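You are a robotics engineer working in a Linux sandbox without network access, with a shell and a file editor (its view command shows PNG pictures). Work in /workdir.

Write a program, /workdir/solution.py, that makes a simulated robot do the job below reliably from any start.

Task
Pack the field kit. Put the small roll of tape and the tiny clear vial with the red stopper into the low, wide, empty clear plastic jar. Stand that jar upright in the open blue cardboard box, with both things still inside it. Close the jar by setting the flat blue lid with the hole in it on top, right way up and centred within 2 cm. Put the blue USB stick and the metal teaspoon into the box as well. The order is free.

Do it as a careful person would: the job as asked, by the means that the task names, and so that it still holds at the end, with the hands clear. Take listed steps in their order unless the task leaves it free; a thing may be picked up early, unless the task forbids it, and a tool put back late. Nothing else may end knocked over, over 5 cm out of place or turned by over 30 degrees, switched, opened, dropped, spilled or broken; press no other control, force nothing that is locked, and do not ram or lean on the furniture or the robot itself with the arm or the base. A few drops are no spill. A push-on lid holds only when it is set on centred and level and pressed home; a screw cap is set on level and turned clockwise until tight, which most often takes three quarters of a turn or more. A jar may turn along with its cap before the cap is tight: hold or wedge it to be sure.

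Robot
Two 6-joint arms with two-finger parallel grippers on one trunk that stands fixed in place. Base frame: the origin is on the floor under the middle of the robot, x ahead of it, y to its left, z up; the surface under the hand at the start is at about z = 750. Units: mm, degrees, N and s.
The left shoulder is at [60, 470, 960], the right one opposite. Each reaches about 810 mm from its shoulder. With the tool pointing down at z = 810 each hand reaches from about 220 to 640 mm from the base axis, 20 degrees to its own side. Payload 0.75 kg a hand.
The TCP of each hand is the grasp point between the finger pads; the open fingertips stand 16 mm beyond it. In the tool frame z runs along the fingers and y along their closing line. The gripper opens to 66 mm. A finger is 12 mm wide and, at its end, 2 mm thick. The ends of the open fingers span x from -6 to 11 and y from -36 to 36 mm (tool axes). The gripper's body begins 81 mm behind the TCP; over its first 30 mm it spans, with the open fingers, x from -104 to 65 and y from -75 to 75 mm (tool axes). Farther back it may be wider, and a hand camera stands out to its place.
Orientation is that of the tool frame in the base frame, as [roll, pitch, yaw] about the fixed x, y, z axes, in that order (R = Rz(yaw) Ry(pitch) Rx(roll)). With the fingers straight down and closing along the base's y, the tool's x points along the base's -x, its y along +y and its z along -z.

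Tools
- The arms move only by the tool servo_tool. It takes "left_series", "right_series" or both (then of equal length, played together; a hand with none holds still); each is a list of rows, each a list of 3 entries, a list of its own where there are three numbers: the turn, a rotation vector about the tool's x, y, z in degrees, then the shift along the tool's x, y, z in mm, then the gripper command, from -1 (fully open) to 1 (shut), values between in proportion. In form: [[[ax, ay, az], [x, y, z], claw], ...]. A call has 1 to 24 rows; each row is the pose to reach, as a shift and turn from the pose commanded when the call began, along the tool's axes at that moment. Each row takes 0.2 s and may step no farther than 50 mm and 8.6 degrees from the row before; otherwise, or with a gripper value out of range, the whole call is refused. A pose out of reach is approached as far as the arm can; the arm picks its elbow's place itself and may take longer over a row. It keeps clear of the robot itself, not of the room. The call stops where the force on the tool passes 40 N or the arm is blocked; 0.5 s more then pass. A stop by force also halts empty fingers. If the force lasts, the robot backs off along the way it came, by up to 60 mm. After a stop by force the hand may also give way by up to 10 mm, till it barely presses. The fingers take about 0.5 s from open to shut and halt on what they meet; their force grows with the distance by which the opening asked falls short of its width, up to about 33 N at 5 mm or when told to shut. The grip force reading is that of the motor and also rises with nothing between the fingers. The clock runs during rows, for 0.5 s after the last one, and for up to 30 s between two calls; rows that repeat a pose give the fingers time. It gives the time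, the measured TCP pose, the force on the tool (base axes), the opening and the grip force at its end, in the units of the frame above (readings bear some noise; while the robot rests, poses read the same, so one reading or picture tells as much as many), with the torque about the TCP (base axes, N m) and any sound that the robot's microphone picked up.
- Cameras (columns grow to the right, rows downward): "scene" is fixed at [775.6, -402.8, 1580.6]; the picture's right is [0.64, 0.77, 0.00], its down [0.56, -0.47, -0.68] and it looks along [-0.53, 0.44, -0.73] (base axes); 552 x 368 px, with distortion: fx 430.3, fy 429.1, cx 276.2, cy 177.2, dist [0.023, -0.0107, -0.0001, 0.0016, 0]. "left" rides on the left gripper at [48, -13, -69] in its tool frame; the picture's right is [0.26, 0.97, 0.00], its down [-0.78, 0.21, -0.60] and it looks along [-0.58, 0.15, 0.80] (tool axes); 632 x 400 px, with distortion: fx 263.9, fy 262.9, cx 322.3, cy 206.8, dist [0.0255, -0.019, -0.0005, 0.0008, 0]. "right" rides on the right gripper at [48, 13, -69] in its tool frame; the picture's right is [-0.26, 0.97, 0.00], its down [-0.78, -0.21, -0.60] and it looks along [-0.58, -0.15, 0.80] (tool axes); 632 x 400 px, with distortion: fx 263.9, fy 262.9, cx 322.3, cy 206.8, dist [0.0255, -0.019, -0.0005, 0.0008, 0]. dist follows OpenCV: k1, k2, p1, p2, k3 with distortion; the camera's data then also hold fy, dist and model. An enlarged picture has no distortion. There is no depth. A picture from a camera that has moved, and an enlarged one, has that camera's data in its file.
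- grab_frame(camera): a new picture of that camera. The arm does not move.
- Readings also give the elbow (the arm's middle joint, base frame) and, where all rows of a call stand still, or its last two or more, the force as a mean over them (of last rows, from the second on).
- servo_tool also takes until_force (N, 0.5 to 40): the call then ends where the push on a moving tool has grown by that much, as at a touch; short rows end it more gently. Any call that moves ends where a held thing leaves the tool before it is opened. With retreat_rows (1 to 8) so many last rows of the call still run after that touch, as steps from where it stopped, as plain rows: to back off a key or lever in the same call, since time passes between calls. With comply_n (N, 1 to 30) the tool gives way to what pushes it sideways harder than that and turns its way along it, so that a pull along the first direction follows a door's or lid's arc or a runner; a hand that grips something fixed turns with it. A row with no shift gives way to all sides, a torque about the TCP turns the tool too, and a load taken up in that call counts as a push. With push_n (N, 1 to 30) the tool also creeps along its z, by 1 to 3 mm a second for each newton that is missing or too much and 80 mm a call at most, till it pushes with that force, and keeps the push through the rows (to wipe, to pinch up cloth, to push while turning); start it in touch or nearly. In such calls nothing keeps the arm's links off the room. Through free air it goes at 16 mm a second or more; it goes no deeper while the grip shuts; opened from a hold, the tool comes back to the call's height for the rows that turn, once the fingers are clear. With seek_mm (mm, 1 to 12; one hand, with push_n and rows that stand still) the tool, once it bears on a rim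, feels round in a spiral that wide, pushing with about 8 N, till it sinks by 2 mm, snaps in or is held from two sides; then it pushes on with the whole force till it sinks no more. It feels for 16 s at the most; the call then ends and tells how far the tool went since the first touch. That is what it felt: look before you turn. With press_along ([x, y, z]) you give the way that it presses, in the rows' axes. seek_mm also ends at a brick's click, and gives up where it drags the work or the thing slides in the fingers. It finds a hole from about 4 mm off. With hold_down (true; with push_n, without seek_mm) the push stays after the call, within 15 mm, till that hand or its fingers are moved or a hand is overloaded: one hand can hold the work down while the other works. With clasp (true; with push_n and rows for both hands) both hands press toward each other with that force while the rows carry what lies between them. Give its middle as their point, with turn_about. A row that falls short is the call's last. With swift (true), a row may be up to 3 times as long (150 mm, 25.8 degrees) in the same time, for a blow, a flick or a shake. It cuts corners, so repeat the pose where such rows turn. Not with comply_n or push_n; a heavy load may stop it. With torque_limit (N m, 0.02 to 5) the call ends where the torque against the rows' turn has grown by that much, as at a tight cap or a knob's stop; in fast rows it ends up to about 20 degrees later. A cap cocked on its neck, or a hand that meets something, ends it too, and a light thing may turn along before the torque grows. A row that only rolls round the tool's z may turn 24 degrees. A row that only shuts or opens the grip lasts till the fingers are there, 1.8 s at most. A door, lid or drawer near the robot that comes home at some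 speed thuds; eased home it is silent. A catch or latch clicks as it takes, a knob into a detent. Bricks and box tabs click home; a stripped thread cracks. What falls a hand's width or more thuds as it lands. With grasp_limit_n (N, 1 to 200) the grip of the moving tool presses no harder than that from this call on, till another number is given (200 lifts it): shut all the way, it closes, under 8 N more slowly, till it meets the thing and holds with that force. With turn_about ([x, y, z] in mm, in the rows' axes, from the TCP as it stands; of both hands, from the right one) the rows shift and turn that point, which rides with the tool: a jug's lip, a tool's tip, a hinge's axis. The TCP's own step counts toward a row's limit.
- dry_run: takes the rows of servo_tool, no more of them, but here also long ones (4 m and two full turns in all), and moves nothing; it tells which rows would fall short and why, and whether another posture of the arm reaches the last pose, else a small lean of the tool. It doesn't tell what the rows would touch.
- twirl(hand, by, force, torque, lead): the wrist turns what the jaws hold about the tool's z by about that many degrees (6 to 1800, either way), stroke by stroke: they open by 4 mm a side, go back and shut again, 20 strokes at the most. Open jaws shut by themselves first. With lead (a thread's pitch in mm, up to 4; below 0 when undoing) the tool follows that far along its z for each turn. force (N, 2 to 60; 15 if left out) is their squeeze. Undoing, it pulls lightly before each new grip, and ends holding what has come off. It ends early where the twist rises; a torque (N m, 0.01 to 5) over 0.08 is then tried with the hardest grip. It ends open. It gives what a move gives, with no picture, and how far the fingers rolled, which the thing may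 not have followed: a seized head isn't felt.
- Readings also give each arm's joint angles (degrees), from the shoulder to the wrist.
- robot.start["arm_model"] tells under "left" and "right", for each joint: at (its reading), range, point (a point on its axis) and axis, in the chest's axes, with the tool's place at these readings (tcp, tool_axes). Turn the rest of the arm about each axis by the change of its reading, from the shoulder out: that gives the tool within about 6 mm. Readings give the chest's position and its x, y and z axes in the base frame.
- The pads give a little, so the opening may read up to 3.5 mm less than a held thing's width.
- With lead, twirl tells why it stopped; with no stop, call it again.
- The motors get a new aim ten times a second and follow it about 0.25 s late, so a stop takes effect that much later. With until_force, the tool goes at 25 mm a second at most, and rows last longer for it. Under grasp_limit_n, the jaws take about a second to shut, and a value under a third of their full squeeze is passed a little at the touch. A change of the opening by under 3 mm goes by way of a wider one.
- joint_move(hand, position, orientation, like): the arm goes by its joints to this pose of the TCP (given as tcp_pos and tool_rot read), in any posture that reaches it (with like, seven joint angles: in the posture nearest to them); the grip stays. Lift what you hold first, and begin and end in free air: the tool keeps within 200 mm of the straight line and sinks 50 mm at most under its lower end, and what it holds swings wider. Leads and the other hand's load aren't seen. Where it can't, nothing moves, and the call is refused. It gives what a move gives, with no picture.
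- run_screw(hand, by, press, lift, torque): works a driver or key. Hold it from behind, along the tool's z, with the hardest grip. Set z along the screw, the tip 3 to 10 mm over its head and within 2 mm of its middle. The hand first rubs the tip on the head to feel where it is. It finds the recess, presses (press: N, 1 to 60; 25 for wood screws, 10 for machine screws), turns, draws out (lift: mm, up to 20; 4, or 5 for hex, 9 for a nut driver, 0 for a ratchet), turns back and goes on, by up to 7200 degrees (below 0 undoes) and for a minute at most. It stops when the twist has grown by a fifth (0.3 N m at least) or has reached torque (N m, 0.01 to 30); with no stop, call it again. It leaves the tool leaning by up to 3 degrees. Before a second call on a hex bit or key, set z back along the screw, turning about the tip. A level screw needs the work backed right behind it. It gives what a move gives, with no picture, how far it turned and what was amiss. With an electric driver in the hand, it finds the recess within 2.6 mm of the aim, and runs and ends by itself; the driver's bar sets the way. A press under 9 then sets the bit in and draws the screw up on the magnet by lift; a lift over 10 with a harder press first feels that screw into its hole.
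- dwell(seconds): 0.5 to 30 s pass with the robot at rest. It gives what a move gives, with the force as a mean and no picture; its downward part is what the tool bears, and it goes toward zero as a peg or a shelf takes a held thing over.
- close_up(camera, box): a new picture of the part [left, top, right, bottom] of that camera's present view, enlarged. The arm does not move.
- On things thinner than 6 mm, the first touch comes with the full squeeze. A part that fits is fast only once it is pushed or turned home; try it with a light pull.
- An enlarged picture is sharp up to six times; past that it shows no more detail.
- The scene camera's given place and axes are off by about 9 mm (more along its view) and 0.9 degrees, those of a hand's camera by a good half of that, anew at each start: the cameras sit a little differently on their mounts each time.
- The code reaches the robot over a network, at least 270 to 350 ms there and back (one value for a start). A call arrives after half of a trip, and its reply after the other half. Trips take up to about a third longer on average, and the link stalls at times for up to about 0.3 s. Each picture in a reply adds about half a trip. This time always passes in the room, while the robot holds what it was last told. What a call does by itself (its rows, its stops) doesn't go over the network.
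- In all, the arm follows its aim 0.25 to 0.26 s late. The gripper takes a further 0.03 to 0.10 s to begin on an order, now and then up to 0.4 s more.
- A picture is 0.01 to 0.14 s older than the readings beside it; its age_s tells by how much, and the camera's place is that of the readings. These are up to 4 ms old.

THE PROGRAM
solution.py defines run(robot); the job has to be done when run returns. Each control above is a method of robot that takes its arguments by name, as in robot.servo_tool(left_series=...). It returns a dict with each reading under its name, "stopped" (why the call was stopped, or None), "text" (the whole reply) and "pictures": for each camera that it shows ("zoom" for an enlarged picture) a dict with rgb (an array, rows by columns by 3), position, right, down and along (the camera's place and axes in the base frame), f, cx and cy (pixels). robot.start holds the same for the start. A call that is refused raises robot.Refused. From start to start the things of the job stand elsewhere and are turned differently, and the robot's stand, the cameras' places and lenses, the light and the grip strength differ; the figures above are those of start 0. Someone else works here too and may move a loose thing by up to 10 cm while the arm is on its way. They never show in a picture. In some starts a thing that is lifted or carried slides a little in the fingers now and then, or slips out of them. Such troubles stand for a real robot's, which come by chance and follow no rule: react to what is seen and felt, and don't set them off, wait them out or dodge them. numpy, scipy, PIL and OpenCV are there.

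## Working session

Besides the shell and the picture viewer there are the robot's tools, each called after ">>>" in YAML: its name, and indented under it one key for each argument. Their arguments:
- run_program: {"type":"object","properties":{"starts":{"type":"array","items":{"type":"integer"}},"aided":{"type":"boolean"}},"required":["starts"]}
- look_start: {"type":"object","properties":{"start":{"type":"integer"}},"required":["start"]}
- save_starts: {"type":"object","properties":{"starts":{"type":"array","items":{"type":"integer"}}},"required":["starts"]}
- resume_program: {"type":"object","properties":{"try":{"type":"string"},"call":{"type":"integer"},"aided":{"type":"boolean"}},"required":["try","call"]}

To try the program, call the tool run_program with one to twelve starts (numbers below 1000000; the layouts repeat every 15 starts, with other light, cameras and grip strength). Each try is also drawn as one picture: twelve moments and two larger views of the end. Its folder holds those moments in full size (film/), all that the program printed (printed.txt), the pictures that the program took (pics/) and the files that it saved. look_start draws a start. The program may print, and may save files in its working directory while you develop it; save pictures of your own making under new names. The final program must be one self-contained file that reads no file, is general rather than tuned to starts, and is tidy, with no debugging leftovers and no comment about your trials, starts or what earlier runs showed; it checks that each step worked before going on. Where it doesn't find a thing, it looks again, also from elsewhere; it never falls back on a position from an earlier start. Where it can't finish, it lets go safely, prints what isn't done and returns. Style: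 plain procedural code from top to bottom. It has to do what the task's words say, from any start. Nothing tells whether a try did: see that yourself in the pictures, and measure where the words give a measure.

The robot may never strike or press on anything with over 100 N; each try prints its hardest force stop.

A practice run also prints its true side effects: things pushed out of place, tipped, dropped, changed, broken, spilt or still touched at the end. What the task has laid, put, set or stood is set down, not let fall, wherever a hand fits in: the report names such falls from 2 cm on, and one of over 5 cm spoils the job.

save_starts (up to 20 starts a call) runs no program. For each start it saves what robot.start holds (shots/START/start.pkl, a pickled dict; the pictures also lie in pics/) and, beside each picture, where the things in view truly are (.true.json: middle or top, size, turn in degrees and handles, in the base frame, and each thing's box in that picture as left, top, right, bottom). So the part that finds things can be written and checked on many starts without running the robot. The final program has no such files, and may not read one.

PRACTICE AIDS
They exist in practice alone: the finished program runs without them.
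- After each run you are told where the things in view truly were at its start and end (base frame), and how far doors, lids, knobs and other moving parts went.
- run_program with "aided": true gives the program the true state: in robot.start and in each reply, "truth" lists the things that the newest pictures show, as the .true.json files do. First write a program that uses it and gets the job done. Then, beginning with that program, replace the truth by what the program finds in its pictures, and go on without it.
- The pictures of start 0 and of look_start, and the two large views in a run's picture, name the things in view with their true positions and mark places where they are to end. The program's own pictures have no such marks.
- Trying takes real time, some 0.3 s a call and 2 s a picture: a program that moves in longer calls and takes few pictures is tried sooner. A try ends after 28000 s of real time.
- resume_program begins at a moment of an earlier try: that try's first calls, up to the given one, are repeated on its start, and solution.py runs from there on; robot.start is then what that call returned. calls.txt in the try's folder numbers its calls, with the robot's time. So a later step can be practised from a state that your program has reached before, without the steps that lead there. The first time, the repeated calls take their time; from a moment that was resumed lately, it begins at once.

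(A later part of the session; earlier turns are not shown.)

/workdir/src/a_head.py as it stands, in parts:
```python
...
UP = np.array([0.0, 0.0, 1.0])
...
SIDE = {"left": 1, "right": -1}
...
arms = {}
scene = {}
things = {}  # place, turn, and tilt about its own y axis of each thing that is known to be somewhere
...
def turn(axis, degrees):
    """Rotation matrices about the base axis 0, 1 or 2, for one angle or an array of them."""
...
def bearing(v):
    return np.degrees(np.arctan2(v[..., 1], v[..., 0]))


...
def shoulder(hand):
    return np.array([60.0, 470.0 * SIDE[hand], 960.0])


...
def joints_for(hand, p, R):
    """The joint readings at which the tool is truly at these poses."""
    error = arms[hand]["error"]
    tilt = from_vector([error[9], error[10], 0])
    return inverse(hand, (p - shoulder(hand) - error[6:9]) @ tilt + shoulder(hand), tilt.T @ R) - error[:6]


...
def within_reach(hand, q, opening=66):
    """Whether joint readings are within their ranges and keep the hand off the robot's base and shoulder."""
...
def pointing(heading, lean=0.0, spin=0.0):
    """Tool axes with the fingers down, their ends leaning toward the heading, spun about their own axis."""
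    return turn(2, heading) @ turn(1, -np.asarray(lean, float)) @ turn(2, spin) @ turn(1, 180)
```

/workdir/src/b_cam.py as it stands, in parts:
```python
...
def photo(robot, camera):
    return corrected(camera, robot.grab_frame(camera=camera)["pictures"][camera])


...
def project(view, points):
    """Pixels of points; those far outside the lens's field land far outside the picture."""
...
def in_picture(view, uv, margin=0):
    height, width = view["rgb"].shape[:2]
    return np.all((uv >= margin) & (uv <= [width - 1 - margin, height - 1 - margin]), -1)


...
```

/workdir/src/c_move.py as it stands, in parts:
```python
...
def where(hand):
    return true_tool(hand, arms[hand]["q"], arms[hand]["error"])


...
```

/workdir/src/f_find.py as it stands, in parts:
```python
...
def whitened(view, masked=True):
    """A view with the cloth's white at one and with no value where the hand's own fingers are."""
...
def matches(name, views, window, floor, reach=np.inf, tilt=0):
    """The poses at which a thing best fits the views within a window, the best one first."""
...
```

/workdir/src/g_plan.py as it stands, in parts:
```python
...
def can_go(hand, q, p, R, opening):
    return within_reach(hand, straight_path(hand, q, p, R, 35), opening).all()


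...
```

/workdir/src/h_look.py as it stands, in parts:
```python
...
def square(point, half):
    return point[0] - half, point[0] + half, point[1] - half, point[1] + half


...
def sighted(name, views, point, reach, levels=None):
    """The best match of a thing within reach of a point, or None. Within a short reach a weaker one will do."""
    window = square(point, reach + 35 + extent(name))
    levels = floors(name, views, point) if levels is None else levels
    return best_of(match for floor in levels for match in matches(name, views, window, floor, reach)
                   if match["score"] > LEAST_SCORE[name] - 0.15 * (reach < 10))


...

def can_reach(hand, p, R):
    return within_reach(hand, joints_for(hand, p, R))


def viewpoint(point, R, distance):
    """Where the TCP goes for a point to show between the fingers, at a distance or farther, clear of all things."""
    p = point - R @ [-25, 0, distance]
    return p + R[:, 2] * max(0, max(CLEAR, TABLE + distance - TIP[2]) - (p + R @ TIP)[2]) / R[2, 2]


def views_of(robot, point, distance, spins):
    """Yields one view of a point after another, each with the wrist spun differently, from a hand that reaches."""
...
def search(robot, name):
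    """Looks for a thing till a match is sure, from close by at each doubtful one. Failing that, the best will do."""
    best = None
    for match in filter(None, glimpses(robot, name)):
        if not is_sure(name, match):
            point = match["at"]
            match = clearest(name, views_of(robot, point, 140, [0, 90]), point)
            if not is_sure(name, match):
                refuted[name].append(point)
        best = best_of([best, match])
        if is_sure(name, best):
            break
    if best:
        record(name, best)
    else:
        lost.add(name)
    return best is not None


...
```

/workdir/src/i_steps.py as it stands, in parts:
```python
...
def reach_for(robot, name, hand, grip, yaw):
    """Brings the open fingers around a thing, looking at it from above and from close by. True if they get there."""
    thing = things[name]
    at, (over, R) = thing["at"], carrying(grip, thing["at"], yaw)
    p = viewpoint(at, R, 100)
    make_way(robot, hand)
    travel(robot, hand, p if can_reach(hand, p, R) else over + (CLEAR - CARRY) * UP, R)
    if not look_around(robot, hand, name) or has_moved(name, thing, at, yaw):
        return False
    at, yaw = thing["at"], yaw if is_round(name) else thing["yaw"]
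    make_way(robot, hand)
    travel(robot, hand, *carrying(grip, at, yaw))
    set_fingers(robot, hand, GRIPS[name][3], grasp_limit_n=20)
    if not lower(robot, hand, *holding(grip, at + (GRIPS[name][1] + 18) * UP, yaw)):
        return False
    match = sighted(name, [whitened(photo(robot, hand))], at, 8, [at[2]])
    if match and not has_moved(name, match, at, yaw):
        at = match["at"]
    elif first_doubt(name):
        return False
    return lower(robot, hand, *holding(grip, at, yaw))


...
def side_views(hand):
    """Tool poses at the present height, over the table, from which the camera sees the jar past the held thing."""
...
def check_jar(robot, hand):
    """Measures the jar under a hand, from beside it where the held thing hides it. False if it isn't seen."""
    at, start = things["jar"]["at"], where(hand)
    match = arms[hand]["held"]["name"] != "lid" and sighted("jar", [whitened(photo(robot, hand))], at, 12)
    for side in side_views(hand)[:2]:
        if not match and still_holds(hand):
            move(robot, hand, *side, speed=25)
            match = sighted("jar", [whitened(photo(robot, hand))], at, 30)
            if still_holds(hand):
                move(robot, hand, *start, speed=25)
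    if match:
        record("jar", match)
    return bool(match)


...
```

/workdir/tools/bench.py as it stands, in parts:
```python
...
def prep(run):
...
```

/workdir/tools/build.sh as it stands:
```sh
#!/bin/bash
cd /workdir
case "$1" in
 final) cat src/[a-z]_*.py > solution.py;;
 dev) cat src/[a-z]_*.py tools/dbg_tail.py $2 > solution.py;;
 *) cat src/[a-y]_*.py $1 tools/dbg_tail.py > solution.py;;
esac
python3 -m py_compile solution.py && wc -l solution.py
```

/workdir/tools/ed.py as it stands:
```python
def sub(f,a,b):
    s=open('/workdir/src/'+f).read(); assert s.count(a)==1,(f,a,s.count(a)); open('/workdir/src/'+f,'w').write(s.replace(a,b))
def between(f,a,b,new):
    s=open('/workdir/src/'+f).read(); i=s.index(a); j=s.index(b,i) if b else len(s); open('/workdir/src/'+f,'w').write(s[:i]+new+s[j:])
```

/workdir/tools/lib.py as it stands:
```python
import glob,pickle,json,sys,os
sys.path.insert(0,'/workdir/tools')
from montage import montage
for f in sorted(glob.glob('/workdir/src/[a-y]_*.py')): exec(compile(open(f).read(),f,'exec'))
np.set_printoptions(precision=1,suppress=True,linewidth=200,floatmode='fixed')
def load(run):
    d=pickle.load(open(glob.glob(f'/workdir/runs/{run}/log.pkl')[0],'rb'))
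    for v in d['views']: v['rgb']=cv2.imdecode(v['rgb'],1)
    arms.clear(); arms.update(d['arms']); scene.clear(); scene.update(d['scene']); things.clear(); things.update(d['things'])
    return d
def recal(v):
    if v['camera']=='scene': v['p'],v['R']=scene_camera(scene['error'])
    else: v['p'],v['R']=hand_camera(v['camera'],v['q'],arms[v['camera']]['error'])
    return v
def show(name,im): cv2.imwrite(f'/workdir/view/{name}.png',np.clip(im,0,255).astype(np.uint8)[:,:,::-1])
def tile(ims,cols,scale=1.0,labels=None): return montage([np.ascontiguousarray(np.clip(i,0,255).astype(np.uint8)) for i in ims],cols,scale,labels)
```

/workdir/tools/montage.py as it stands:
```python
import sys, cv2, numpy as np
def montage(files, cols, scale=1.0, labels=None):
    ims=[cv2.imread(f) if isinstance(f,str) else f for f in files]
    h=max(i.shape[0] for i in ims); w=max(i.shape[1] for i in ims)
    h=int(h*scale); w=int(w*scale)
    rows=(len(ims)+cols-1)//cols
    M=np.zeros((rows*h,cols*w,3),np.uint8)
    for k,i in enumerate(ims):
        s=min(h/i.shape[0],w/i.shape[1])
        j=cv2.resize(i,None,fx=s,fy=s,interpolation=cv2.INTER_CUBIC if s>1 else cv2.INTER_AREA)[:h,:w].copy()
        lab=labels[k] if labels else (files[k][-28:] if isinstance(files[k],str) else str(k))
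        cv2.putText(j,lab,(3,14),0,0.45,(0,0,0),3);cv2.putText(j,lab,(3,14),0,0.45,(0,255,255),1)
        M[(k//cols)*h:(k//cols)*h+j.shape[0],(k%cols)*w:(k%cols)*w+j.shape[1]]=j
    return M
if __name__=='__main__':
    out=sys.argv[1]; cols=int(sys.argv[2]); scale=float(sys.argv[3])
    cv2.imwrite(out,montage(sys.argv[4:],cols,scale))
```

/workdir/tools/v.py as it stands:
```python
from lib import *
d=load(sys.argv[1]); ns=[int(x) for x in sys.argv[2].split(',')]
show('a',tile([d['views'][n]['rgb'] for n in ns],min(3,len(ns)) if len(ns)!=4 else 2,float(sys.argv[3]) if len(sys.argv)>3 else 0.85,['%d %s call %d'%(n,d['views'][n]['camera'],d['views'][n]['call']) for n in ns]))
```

View /workdir/view/a.png

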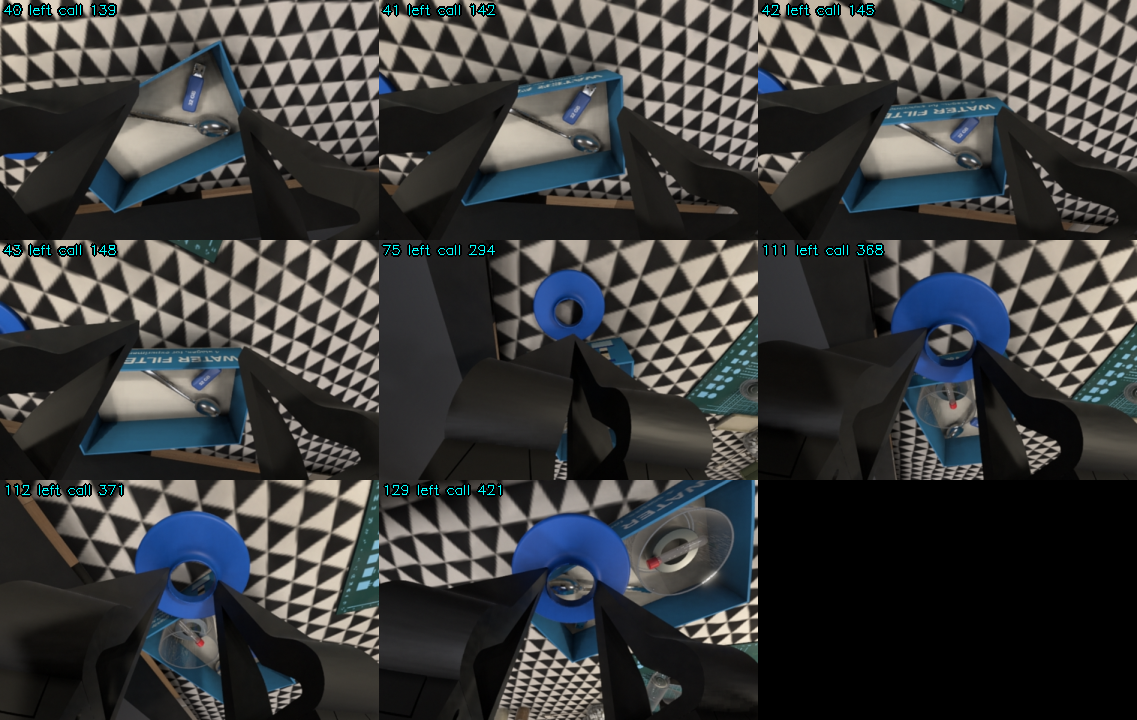

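```bash
cd /workdir/tools && cat > t49.py <<'EOF'
from bench import *
for r in sorted(glob.glob('../runs/020_*')):
    d=prep(r[8:]); fin=d['things']['lid']['at']; out=[]
    for v in d['views']:
        if v['camera']!='scene' and v['stack'][1]=='check_jar' and v['width']>25:
            things.clear(); things.update(v['things']); at=things['jar']['at']; (p,R),_=v['tools'][v['camera']]
            ms=matches('jar',[whitened(v)],square(at,100),752,30)
            out.append('v%d off%s %.2f d%s'%(v['n'],((at+50*UP-p)@R).round(),ms[0]['score'],(ms[0]['at']-at)[:2]))
    print(r[8:],' | '.join(out))
EOF
python3 t49.py; python3 v.py 020_start81 39,40,41,90,91,122 0.6
```

```text
020_start74 v77 off[-105.0   23.0   41.0] 0.48 d[0.2 1.0]
020_start76 v65 off[24.0 87.0 46.0] 0.69 d[0.5 0.5]
020_start77 v111 off[-106.0   22.0   45.0] 0.37 d[-0.5 -1.0] | v112 off[-104.0   23.0   44.0] 0.44 d[ 0.0 -1.0] | v129 off[26.0 88.0 52.0] 0.68 d[-1.0  0.0]
020_start79 v126 off[-105.0   21.0   43.0] 0.49 d[-0.2 -0.8]
020_start80 v99 off[ 24.0 -87.0  40.0] 0.70 d[1.0 1.2]
020_start81 v178 off[-104.0  -20.0   80.0] 0.59 d[1.0 0.2]
020_start82 v73 off[27.0 89.0 44.0] 0.76 d[0.5 0.2]
020_start83 v79 off[ 25.0 -88.0  48.0] 0.60 d[ 0.2 -0.5]
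020_start84 v61 off[-106.0   22.0   49.0] 0.49 d[ 0.0 -0.2]
020_start85 v112 off[ 25.0 -88.0  50.0] 0.62 d[-0.2 -1.0]
020_start86 v64 off[-106.0   22.0   47.0] 0.35 d[ 0.5 -1.5] | v65 off[26.0 89.0 45.0] 0.55 d[1.0 0.5]
020_start87 v85 off[25.0 90.0 42.0] 0.63 d[ 0.2 -0.2]
```

View /workdir/view/a.png

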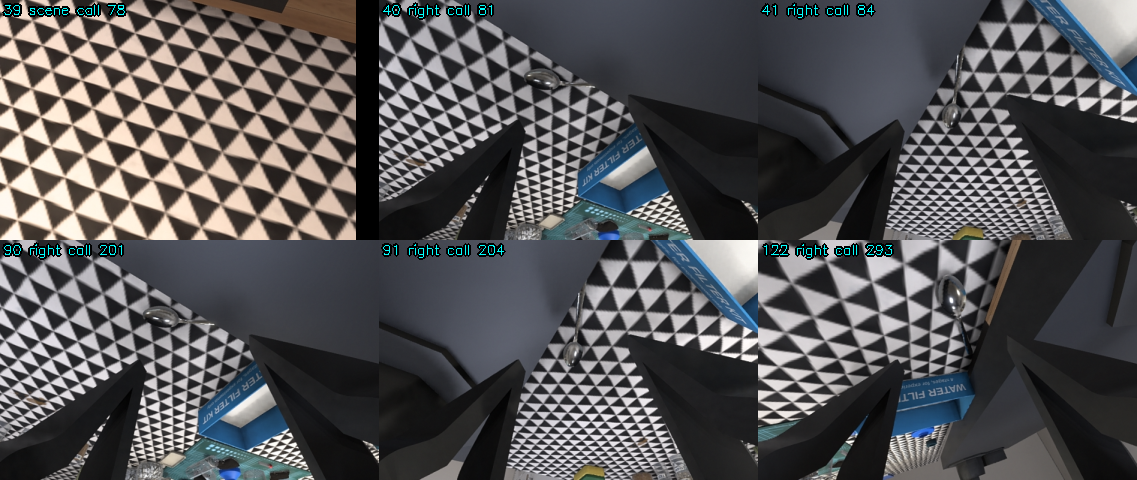

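```bash
cd /workdir/tools && grep -A3 "^ plan spoon" ../runs/019_start77/trace.txt | grep "sighted spoon" | awk '{print $4}' | tr '\n' ' '; echo; grep -h -A2 "sighted_anywhere" ../runs/020_*/trace.txt | grep -B1 -A1 "^ *sighted .* = 0" | grep -v "^--" | cut -c1-100 | head -40
cat > t50.py <<'EOF'
from lib import *
d=load('004_start0')
for h in arms: arms[h]['error']=np.zeros(17)
def lean_for(point,distance,spin,lim):
    for lean in (0,15,-15,30,45):
        for hand in SIDE:
            R=pointing(bearing(point-shoulder(hand)),lean,spin*SIDE[hand]); q=joints_for(hand,viewpoint(point,R,distance),R)
            if within_reach(hand,q) and q[2]>lim: return '%3d'%lean
    return '  .'
for distance,spin in ((110,90),(110,-90),(130,0),(160,0),(160,110),(160,-110)):
    print(distance,spin)
    for x in (200,280,420,560,620,680):
        print(x,'   |   '.join(' '.join(lean_for(np.array([x,y,750.]),distance,spin,lim) for y in (450,350,175,0)) for lim in (30,38)))
EOF
python3 t50.py
```

```text
None None 0.53 0.53 None None None 0.55 None None None None None None 0.54 0.53 None None None 
  sighted_anywhere jar = 0.51 [569.0 228.0 753.0] y0 
  sighted jar = 0.85 [568.0 227.8 753.0] y0 d[-1.0 -0.2  0.0] v51
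 search jar = True 
 search box = True 
 sighted spoon = 0.74 [303.2 -61.9 752.0] y254 d[-1.2  1.0  0.0] v121
 sighted_anywhere spoon = 0.52 [ 279.8 -359.5  750.0] y266 
 sighted spoon = 0.74 [ 281.5 -358.0  750.0] y266 d[1.8 1.5 0.0] v32
search spoon = True 
 sighted spoon = None  v40
 sighted spoon = 0.56 [ 211.5 -315.0  750.0] y292 d[ 1.5 -1.5  0.0] v41
 sighted_anywhere spoon = 0.54 [ 626.5 -314.5  750.0] y225 
 sighted spoon = None  v90
 sighted spoon = 0.56 [ 211.5 -315.5  750.0] y292 d[ 2.0 -1.0  0.0] v91
 sighted_anywhere spoon = None 
 sighted spoon = None  v116
 sighted spoon = 0.55 [ 211.2 -314.8  750.0] y292 d[ 1.0 -1.0  0.0] v117
 sighted_anywhere spoon = 0.60 [ 426.0 -435.8  750.0] y22 
 sighted_anywhere spoon = 0.54 [ 309.0 -223.8  750.0] y334 
 sighted spoon = 0.82 [ 310.8 -224.5  750.0] y336 d[ 1.8 -0.8  0.0] v38
search spoon = True 
110 90
200 -15   0   0   0   |   -15   0   0   0
280   0   0   0   0   |     0   0   0   0
420   0   0   0  15   |     0   0   0  15
560   0   0   0  30   |     0   0  15  30
620   0   0  15  30   |     0   0  15  30
680  15  15  30  45   |    15  15  30  45
110 -90
200 -15   0   0   0   |   -15   0   0   0
280   0   0   0   0   |     0   0   0   0
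420   0   0   0  15   |     0   0   0  15
560   0   0   0  30   |     0   0  15  30
620   0   0  15  30   |     0   0  15  30
680  15  15  30  45   |    15  15  30  45
130 0
200   0   0   0   0   |     0   0   0   0
280   0   0   0   0   |     0   0   0   0
420   0   0   0   0   |     0   0   0   0
560   0   0   0  15   |     0   0   0  15
620   0   0  15  30   |     0   0  15  30
680  15  15  15  30   |    15  15  15  30
160 0
200   0   0   0   0   |     0   0   0   0
280   0   0   0   0   |     0   0   0   0
420   0   0   0   0   |     0   0   0   0
560   0   0   0  15   |     0   0   0  15
620   0   0  15  30   |     0   0  15  30
680  15  15  15  30   |    15  15  15  30
160 110
200 -15   0   0   0   |   -15   0   0   0
280   0   0   0   0   |     0   0   0   0
420   0   0   0  15   |     0   0   0  15
560   0   0  15  30   |     0   0  15  30
620   0  15  15  30   |     0  15  15  30
680  15  15  30  45   |    15  15  30  45
160 -110
200 -15   0   0   0   |   -15   0   0   0
280   0   0   0   0   |     0   0   0   0
420   0   0   0  15   |     0   0   0  15
560   0   0  15  30   |     0   0  15  30
620   0  15  15  30   |     0  15  15  30
680  15  15  30  45   |    15  15  30  45
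```

```bash
cd /workdir/tools && cat > e1_tmp.py <<'EOF'
from ed import *
between('h_look.py','def can_reach(','def viewpoint','''def can_reach(hand, p, R, least_bend=38):
    """Whether a pose is in reach with the elbow bent. A stretched arm takes its own friction for a push."""
    q = joints_for(hand, p, R)
    return within_reach(hand, q) and q[2] > least_bend


''')
sub('i_steps.py','p if can_reach(hand, p, R) else over','p if can_reach(hand, p, R, 30) else over')
sub('h_look.py','views_of(robot, point, 140, [0, 90])','views_of(robot, point, 120, [0, 90, -90])')
sub('i_steps.py','''            match = sighted("jar", [whitened(photo(robot, hand))], at, 30)
''','''            views = [whitened(photo(robot, hand))]
            match = sighted("jar", views, at, 30) or sighted("jar", views, at, 6)
''')
EOF
python3 e1_tmp.py && rm e1_tmp.py && cd .. && tools/build.sh dev tools/trace.py && awk 'length>120{print FILENAME": "FNR": "length}' src/*.py; sed -n '1,/> pack spoon/p' runs/020_start79/trace.txt | cut -c1-120; sed -n '/> pack tape/,/> pack vial/p' runs/020_start79/trace.txt | cut -c1-120;  sed -n '/> pack tape/,/> pack vial/p' runs/020_start87/trace.txt | cut -c1-120
```

```text
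1633 solution.py
calibrate left = True 
calibrate right = True 
sighted_anywhere box = 0.93 [327.6 -68.4 750.0] y0 
sighted_anywhere jar = 0.83 [562.8 186.5 753.0] y0 
sighted_anywhere tape = 0.62 [667.0 140.8 753.0] y0 
sighted_anywhere lid = 0.96 [295.2 133.8 750.0] y0 
sighted_anywhere vial = 1.02 [482.2 153.0 753.0] y90 
sighted_anywhere stick = 0.89 [303.5  46.0 750.0] y201 
sighted_anywhere spoon = 0.68 [ 368.8 -188.2  750.0] y175 
> search tape call 63
 sighted_anywhere tape = 0.62 [667.0 140.8 753.0] y0 
 sighted tape = None  v38
 sighted tape = None  v39
 sighted_anywhere tape = 0.47 [667.0 140.8 753.0] y0 
 sighted tape = None  v48
 sighted tape = None  v49
 sighted_anywhere tape = None 
 sighted_anywhere tape = None 
 sighted_anywhere tape = 0.96 [277.5 309.8 750.0] y0 
search tape = True 
> pack spoon call 113
> pack tape call 221
 plan tape = cost 34 left lean 0 tip 0 y330 
 sighted tape = 0.80 [277.5 309.8 750.0] y0 d[0.0 0.0 0.0] v78
 lower left = True w27.4 miss[ 0.4 -0.6  1.0]
 sighted tape = None  v79
 pick_up tape left = False w66.0
> pack tape call 234
 plan tape = cost 34 left lean 0 tip 0 y330 
 sighted tape = None  v80
 sighted tape = None  v81
 sighted tape = None  v82
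 sighted tape = None  v83
 forget tape = None 
 pick_up tape left = False w66.0
> pack tape call 245
 > search tape call 245
  sighted_anywhere tape = None 
  sighted_anywhere tape = None 
  sighted_anywhere tape = None 
  sighted_anywhere tape = 0.81 [332.0 353.5 750.0] y0 
 search tape = True 
 plan tape = cost 34 left lean 0 tip 0 y340 
 sighted tape = 0.76 [332.0 353.2 750.0] y0 d[ 0.0 -0.2  0.0] v109
 lower left = True w26.8 miss[ 0.2 -0.4 -0.4]
 sighted tape = 0.74 [332.2 353.2 750.0] y0 d[0.2 0.0 0.0] v110
 lower left = True w26.8 miss[-0.3  0.4 -0.1]
 pick_up tape left = True w9.4
 best_end left = [272.3 -57.8 766.0] y300 
 sighted jar = 0.53 [278.1 -58.0 752.0] y0 d[-0.2 -2.2  0.0] v112
 sighted tape = None  v113
 lower left = True w9.4 miss[-0.1  1.0 -1.3]
 let_go left = None w66.3
 take_home left = True 
 sighted jar = 0.76 [281.3 -55.0 752.0] y0 d[3.2 3.0 0.0] v115
 sighted tape = 1.09 [272.7 -58.6 756.0] y0 d[ 0.8  0.2 -8.6] v115
> pack vial call 310
> pack tape call 179
 plan tape = cost 46 left lean 15 tip 0 y250 
 sighted tape = 0.88 [242.8 242.8 750.0] y0 d[-0.8  0.0  0.0] v45
 lower left = True w27.1 miss[ 1.1  0.1 -0.2]
 sighted tape = 0.83 [243.2 243.0 750.0] y0 d[0.5 0.2 0.0] v46
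 lower left = True w27.1 miss[-1.7 -0.7 -0.8]
 pick_up tape left = True w9.9
 best_end left = [ 267.0 -121.2  762.0] y288 
 sighted jar = None  v48
 sighted jar = None  v49
 sighted jar = None  v50
 take_home left = False 
 > put_aside left call 210
  best_end left = [260.0   0.0 750.0] y300 
  lower left = True w9.9 miss[ 0.1 -0.1  2.4]
  let_go left = None w65.7
 > search box call 220
  sighted_anywhere box = 0.92 [ 319.6 -132.1  750.0] y170 
 search box = True 
 sighted spoon = None  v59
 sighted spoon = 0.71 [ 333.0 -142.0  752.0] y25 d[-4.5 -5.2  0.0] v60
 sighted stick = None  v62
 sighted stick = 0.67 [ 321.2 -109.6  752.0] y84 d[ 0.8 11.2  0.0] v63
 sighted jar = None  v65
 sighted jar = 0.76 [ 272.5 -114.7  752.0] y0 d[-0.5  0.5  0.0] v66
> pack tape call 248
 plan tape = cost 34 right lean 0 tip 0 y-30 
 sighted tape = 1.06 [259.5   0.4 750.0] y0 d[-0.5  0.5 -2.5] v67
 lower right = True w27.1 miss[-0.4 -0.6  0.0]
 sighted tape = 0.86 [259.2   1.1 750.0] y0 d[-0.2  0.8  0.0] v68
 lower right = True w27.1 miss[0.5 1.1 0.3]
 pick_up tape right = True w9.0
 best_end right = [ 266.5 -116.7  766.0] y312 
 sighted jar = None  v70
 sighted jar = 0.72 [ 272.5 -115.0  752.0] y0 d[ 0.0 -0.2  0.0] v71
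 sighted tape = None  v72
 lower right = True w8.8 miss[-0.6  0.2 -0.4]
 let_go right = None w65.8
 take_home right = True 
 sighted jar = 0.67 [ 275.5 -109.5  752.0] y0 d[3.0 5.5 0.0] v74
 sighted tape = 1.12 [ 266.3 -113.8  756.0] y0 d[ 0.5  3.0 -9.6] v74
> pack vial call 288
```

```bash
cd /workdir/tools && python3 v.py 020_start87 48,49,50,59,70,71 0.6 && cp ../view/a.png ../view/b.png && python3 - <<'EOF'
from bench import *
d=prep('020_start79'); print(scene['p'])
ims=[d['scene']['view']['rgb']]
for v in d['views'][20:38]:
    if v['camera']=='scene' and in_picture(v,project(v,np.array([278.,310,760]))): ims.append(v['rgb']); print(v['n'],project(v,np.array([278.,310,760])))
show('a',tile(ims[:3],3,0.7))
EOF
sed -n '/> pack stick/,/> pack tape/p' ../runs/020_start87/trace.txt | cut -c1-120
```

```text
[ 733.4  355.4 1545.0]
25 [521.8 363.0]
28 [522.0   6.1]
33 [521.8 363.0]
36 [522.0   6.1]
> pack stick call 96
 plan stick = cost 48 left lean 10 tip 12 y141 
 sighted stick = 0.79 [400.5 124.2 750.0] y140 d[-1.2 -0.2  0.0] v33
 lower left = True w42.1 miss[ 0.6 -0.1 -0.2]
 sighted stick = 0.78 [401.0 124.0 750.0] y140 d[ 0.5 -0.2  0.0] v34
 lower left = True w41.5 miss[0.3 0.1 1.2]
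 pick_up stick left = True w17.5
 best_end left = [ 320.1 -108.0  752.0] y446 
 sighted stick = 0.56 [ 319.5 -104.8  822.7] y84 d[-1.2  3.0  0.0] v36
 lower left = True w17.4 miss[ 1.3 -1.1  1.0]
 let_go left = None w65.9
 take_home left = True 
 sighted stick = 0.70 [ 320.5 -120.8  752.0] y265 d[ -1.0 -11.8  -1.0] v38
> pack jar call 138
 plan jar = cost 23 left lean 15 tip 0 y310 
 sighted jar = 0.64 [566.5 176.0 753.0] y0 d[-1.5  0.0  0.0] v39
 lower left = True w22.6 miss[0.4 0.1 2.7]
 sighted jar = 0.82 [568.2 175.8 753.0] y0 d[ 1.8 -0.2  0.0] v40
 lower left = True w22.6 miss[0.7 0.1 0.3]
 pick_up jar left = True w2.4
 best_end left = [ 270.8 -111.5  752.0] y278 
 sighted jar = 0.58 [ 274.7 -109.8  822.2] y0 d[ 2.2 -0.5  0.0] v42
 lower left = True w2.4 miss[ 0.8 -2.2  0.2]
 let_go left = None w66.1
 take_home left = True 
 sighted jar = 0.72 [ 273.0 -115.2  752.0] y0 d[ 1.5 -1.2 -0.3] v44
> pack tape call 179
```

View /workdir/view/a.png

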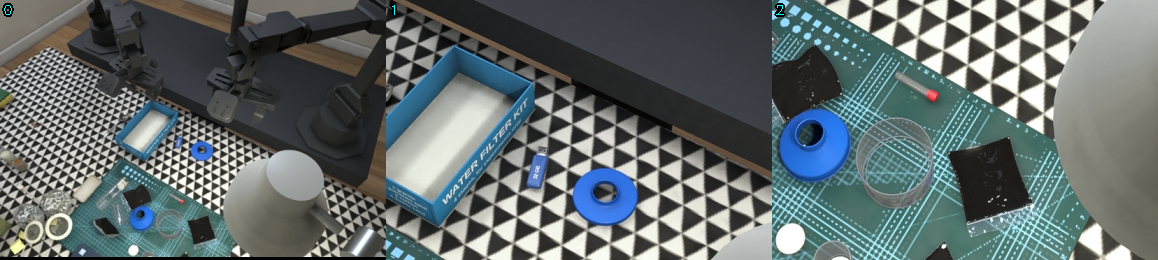

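View /workdir/view/b.png

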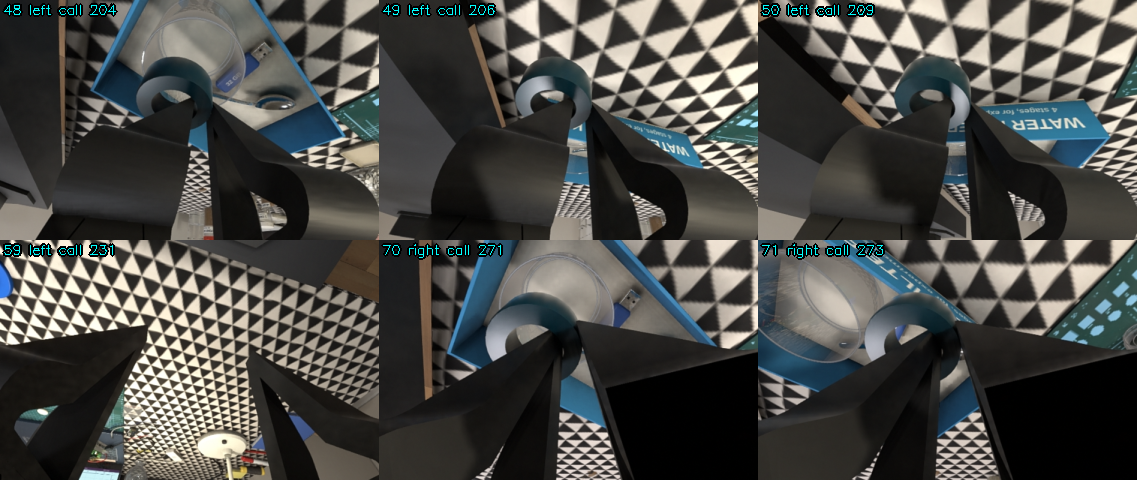

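```bash
cd /workdir/tools && cat > e1_tmp.py <<'EOF'
from ed import *
between('i_steps.py','def side_views(','def check_jar','''def side_views(hand):
    """Tool poses at the present height, over the table, that show the jar beside the fingers or between them."""
    top, (start, tool), width = things["jar"]["at"] + 50 * UP, where(hand), arms[hand]["width"]
    offsets, poses = [(25, 88), (-105, 22)] if width > 25 else [(25, 88)], []
    for spin, (x, y) in itertools.product((0, 25, -25, 50, -50, 90, -90, 130, -130), offsets):
        R = turn(2, spin) @ tool
        p = top - R @ [x, y * SIDE[hand], 0]
        p += R[:, 2] * (start[2] - p[2]) / R[2, 2]
        if p[0] > min(240, top[0]) and can_go(hand, arms[hand]["q"], p, R, width):
            poses.append((p, R))
    return poses


''')
EOF
python3 e1_tmp.py && rm e1_tmp.py && cd .. && tools/build.sh dev tools/trace.py && awk 'length>120{print FILENAME": "FNR": "length}' src/*.py
```

```text
1633 solution.py
```

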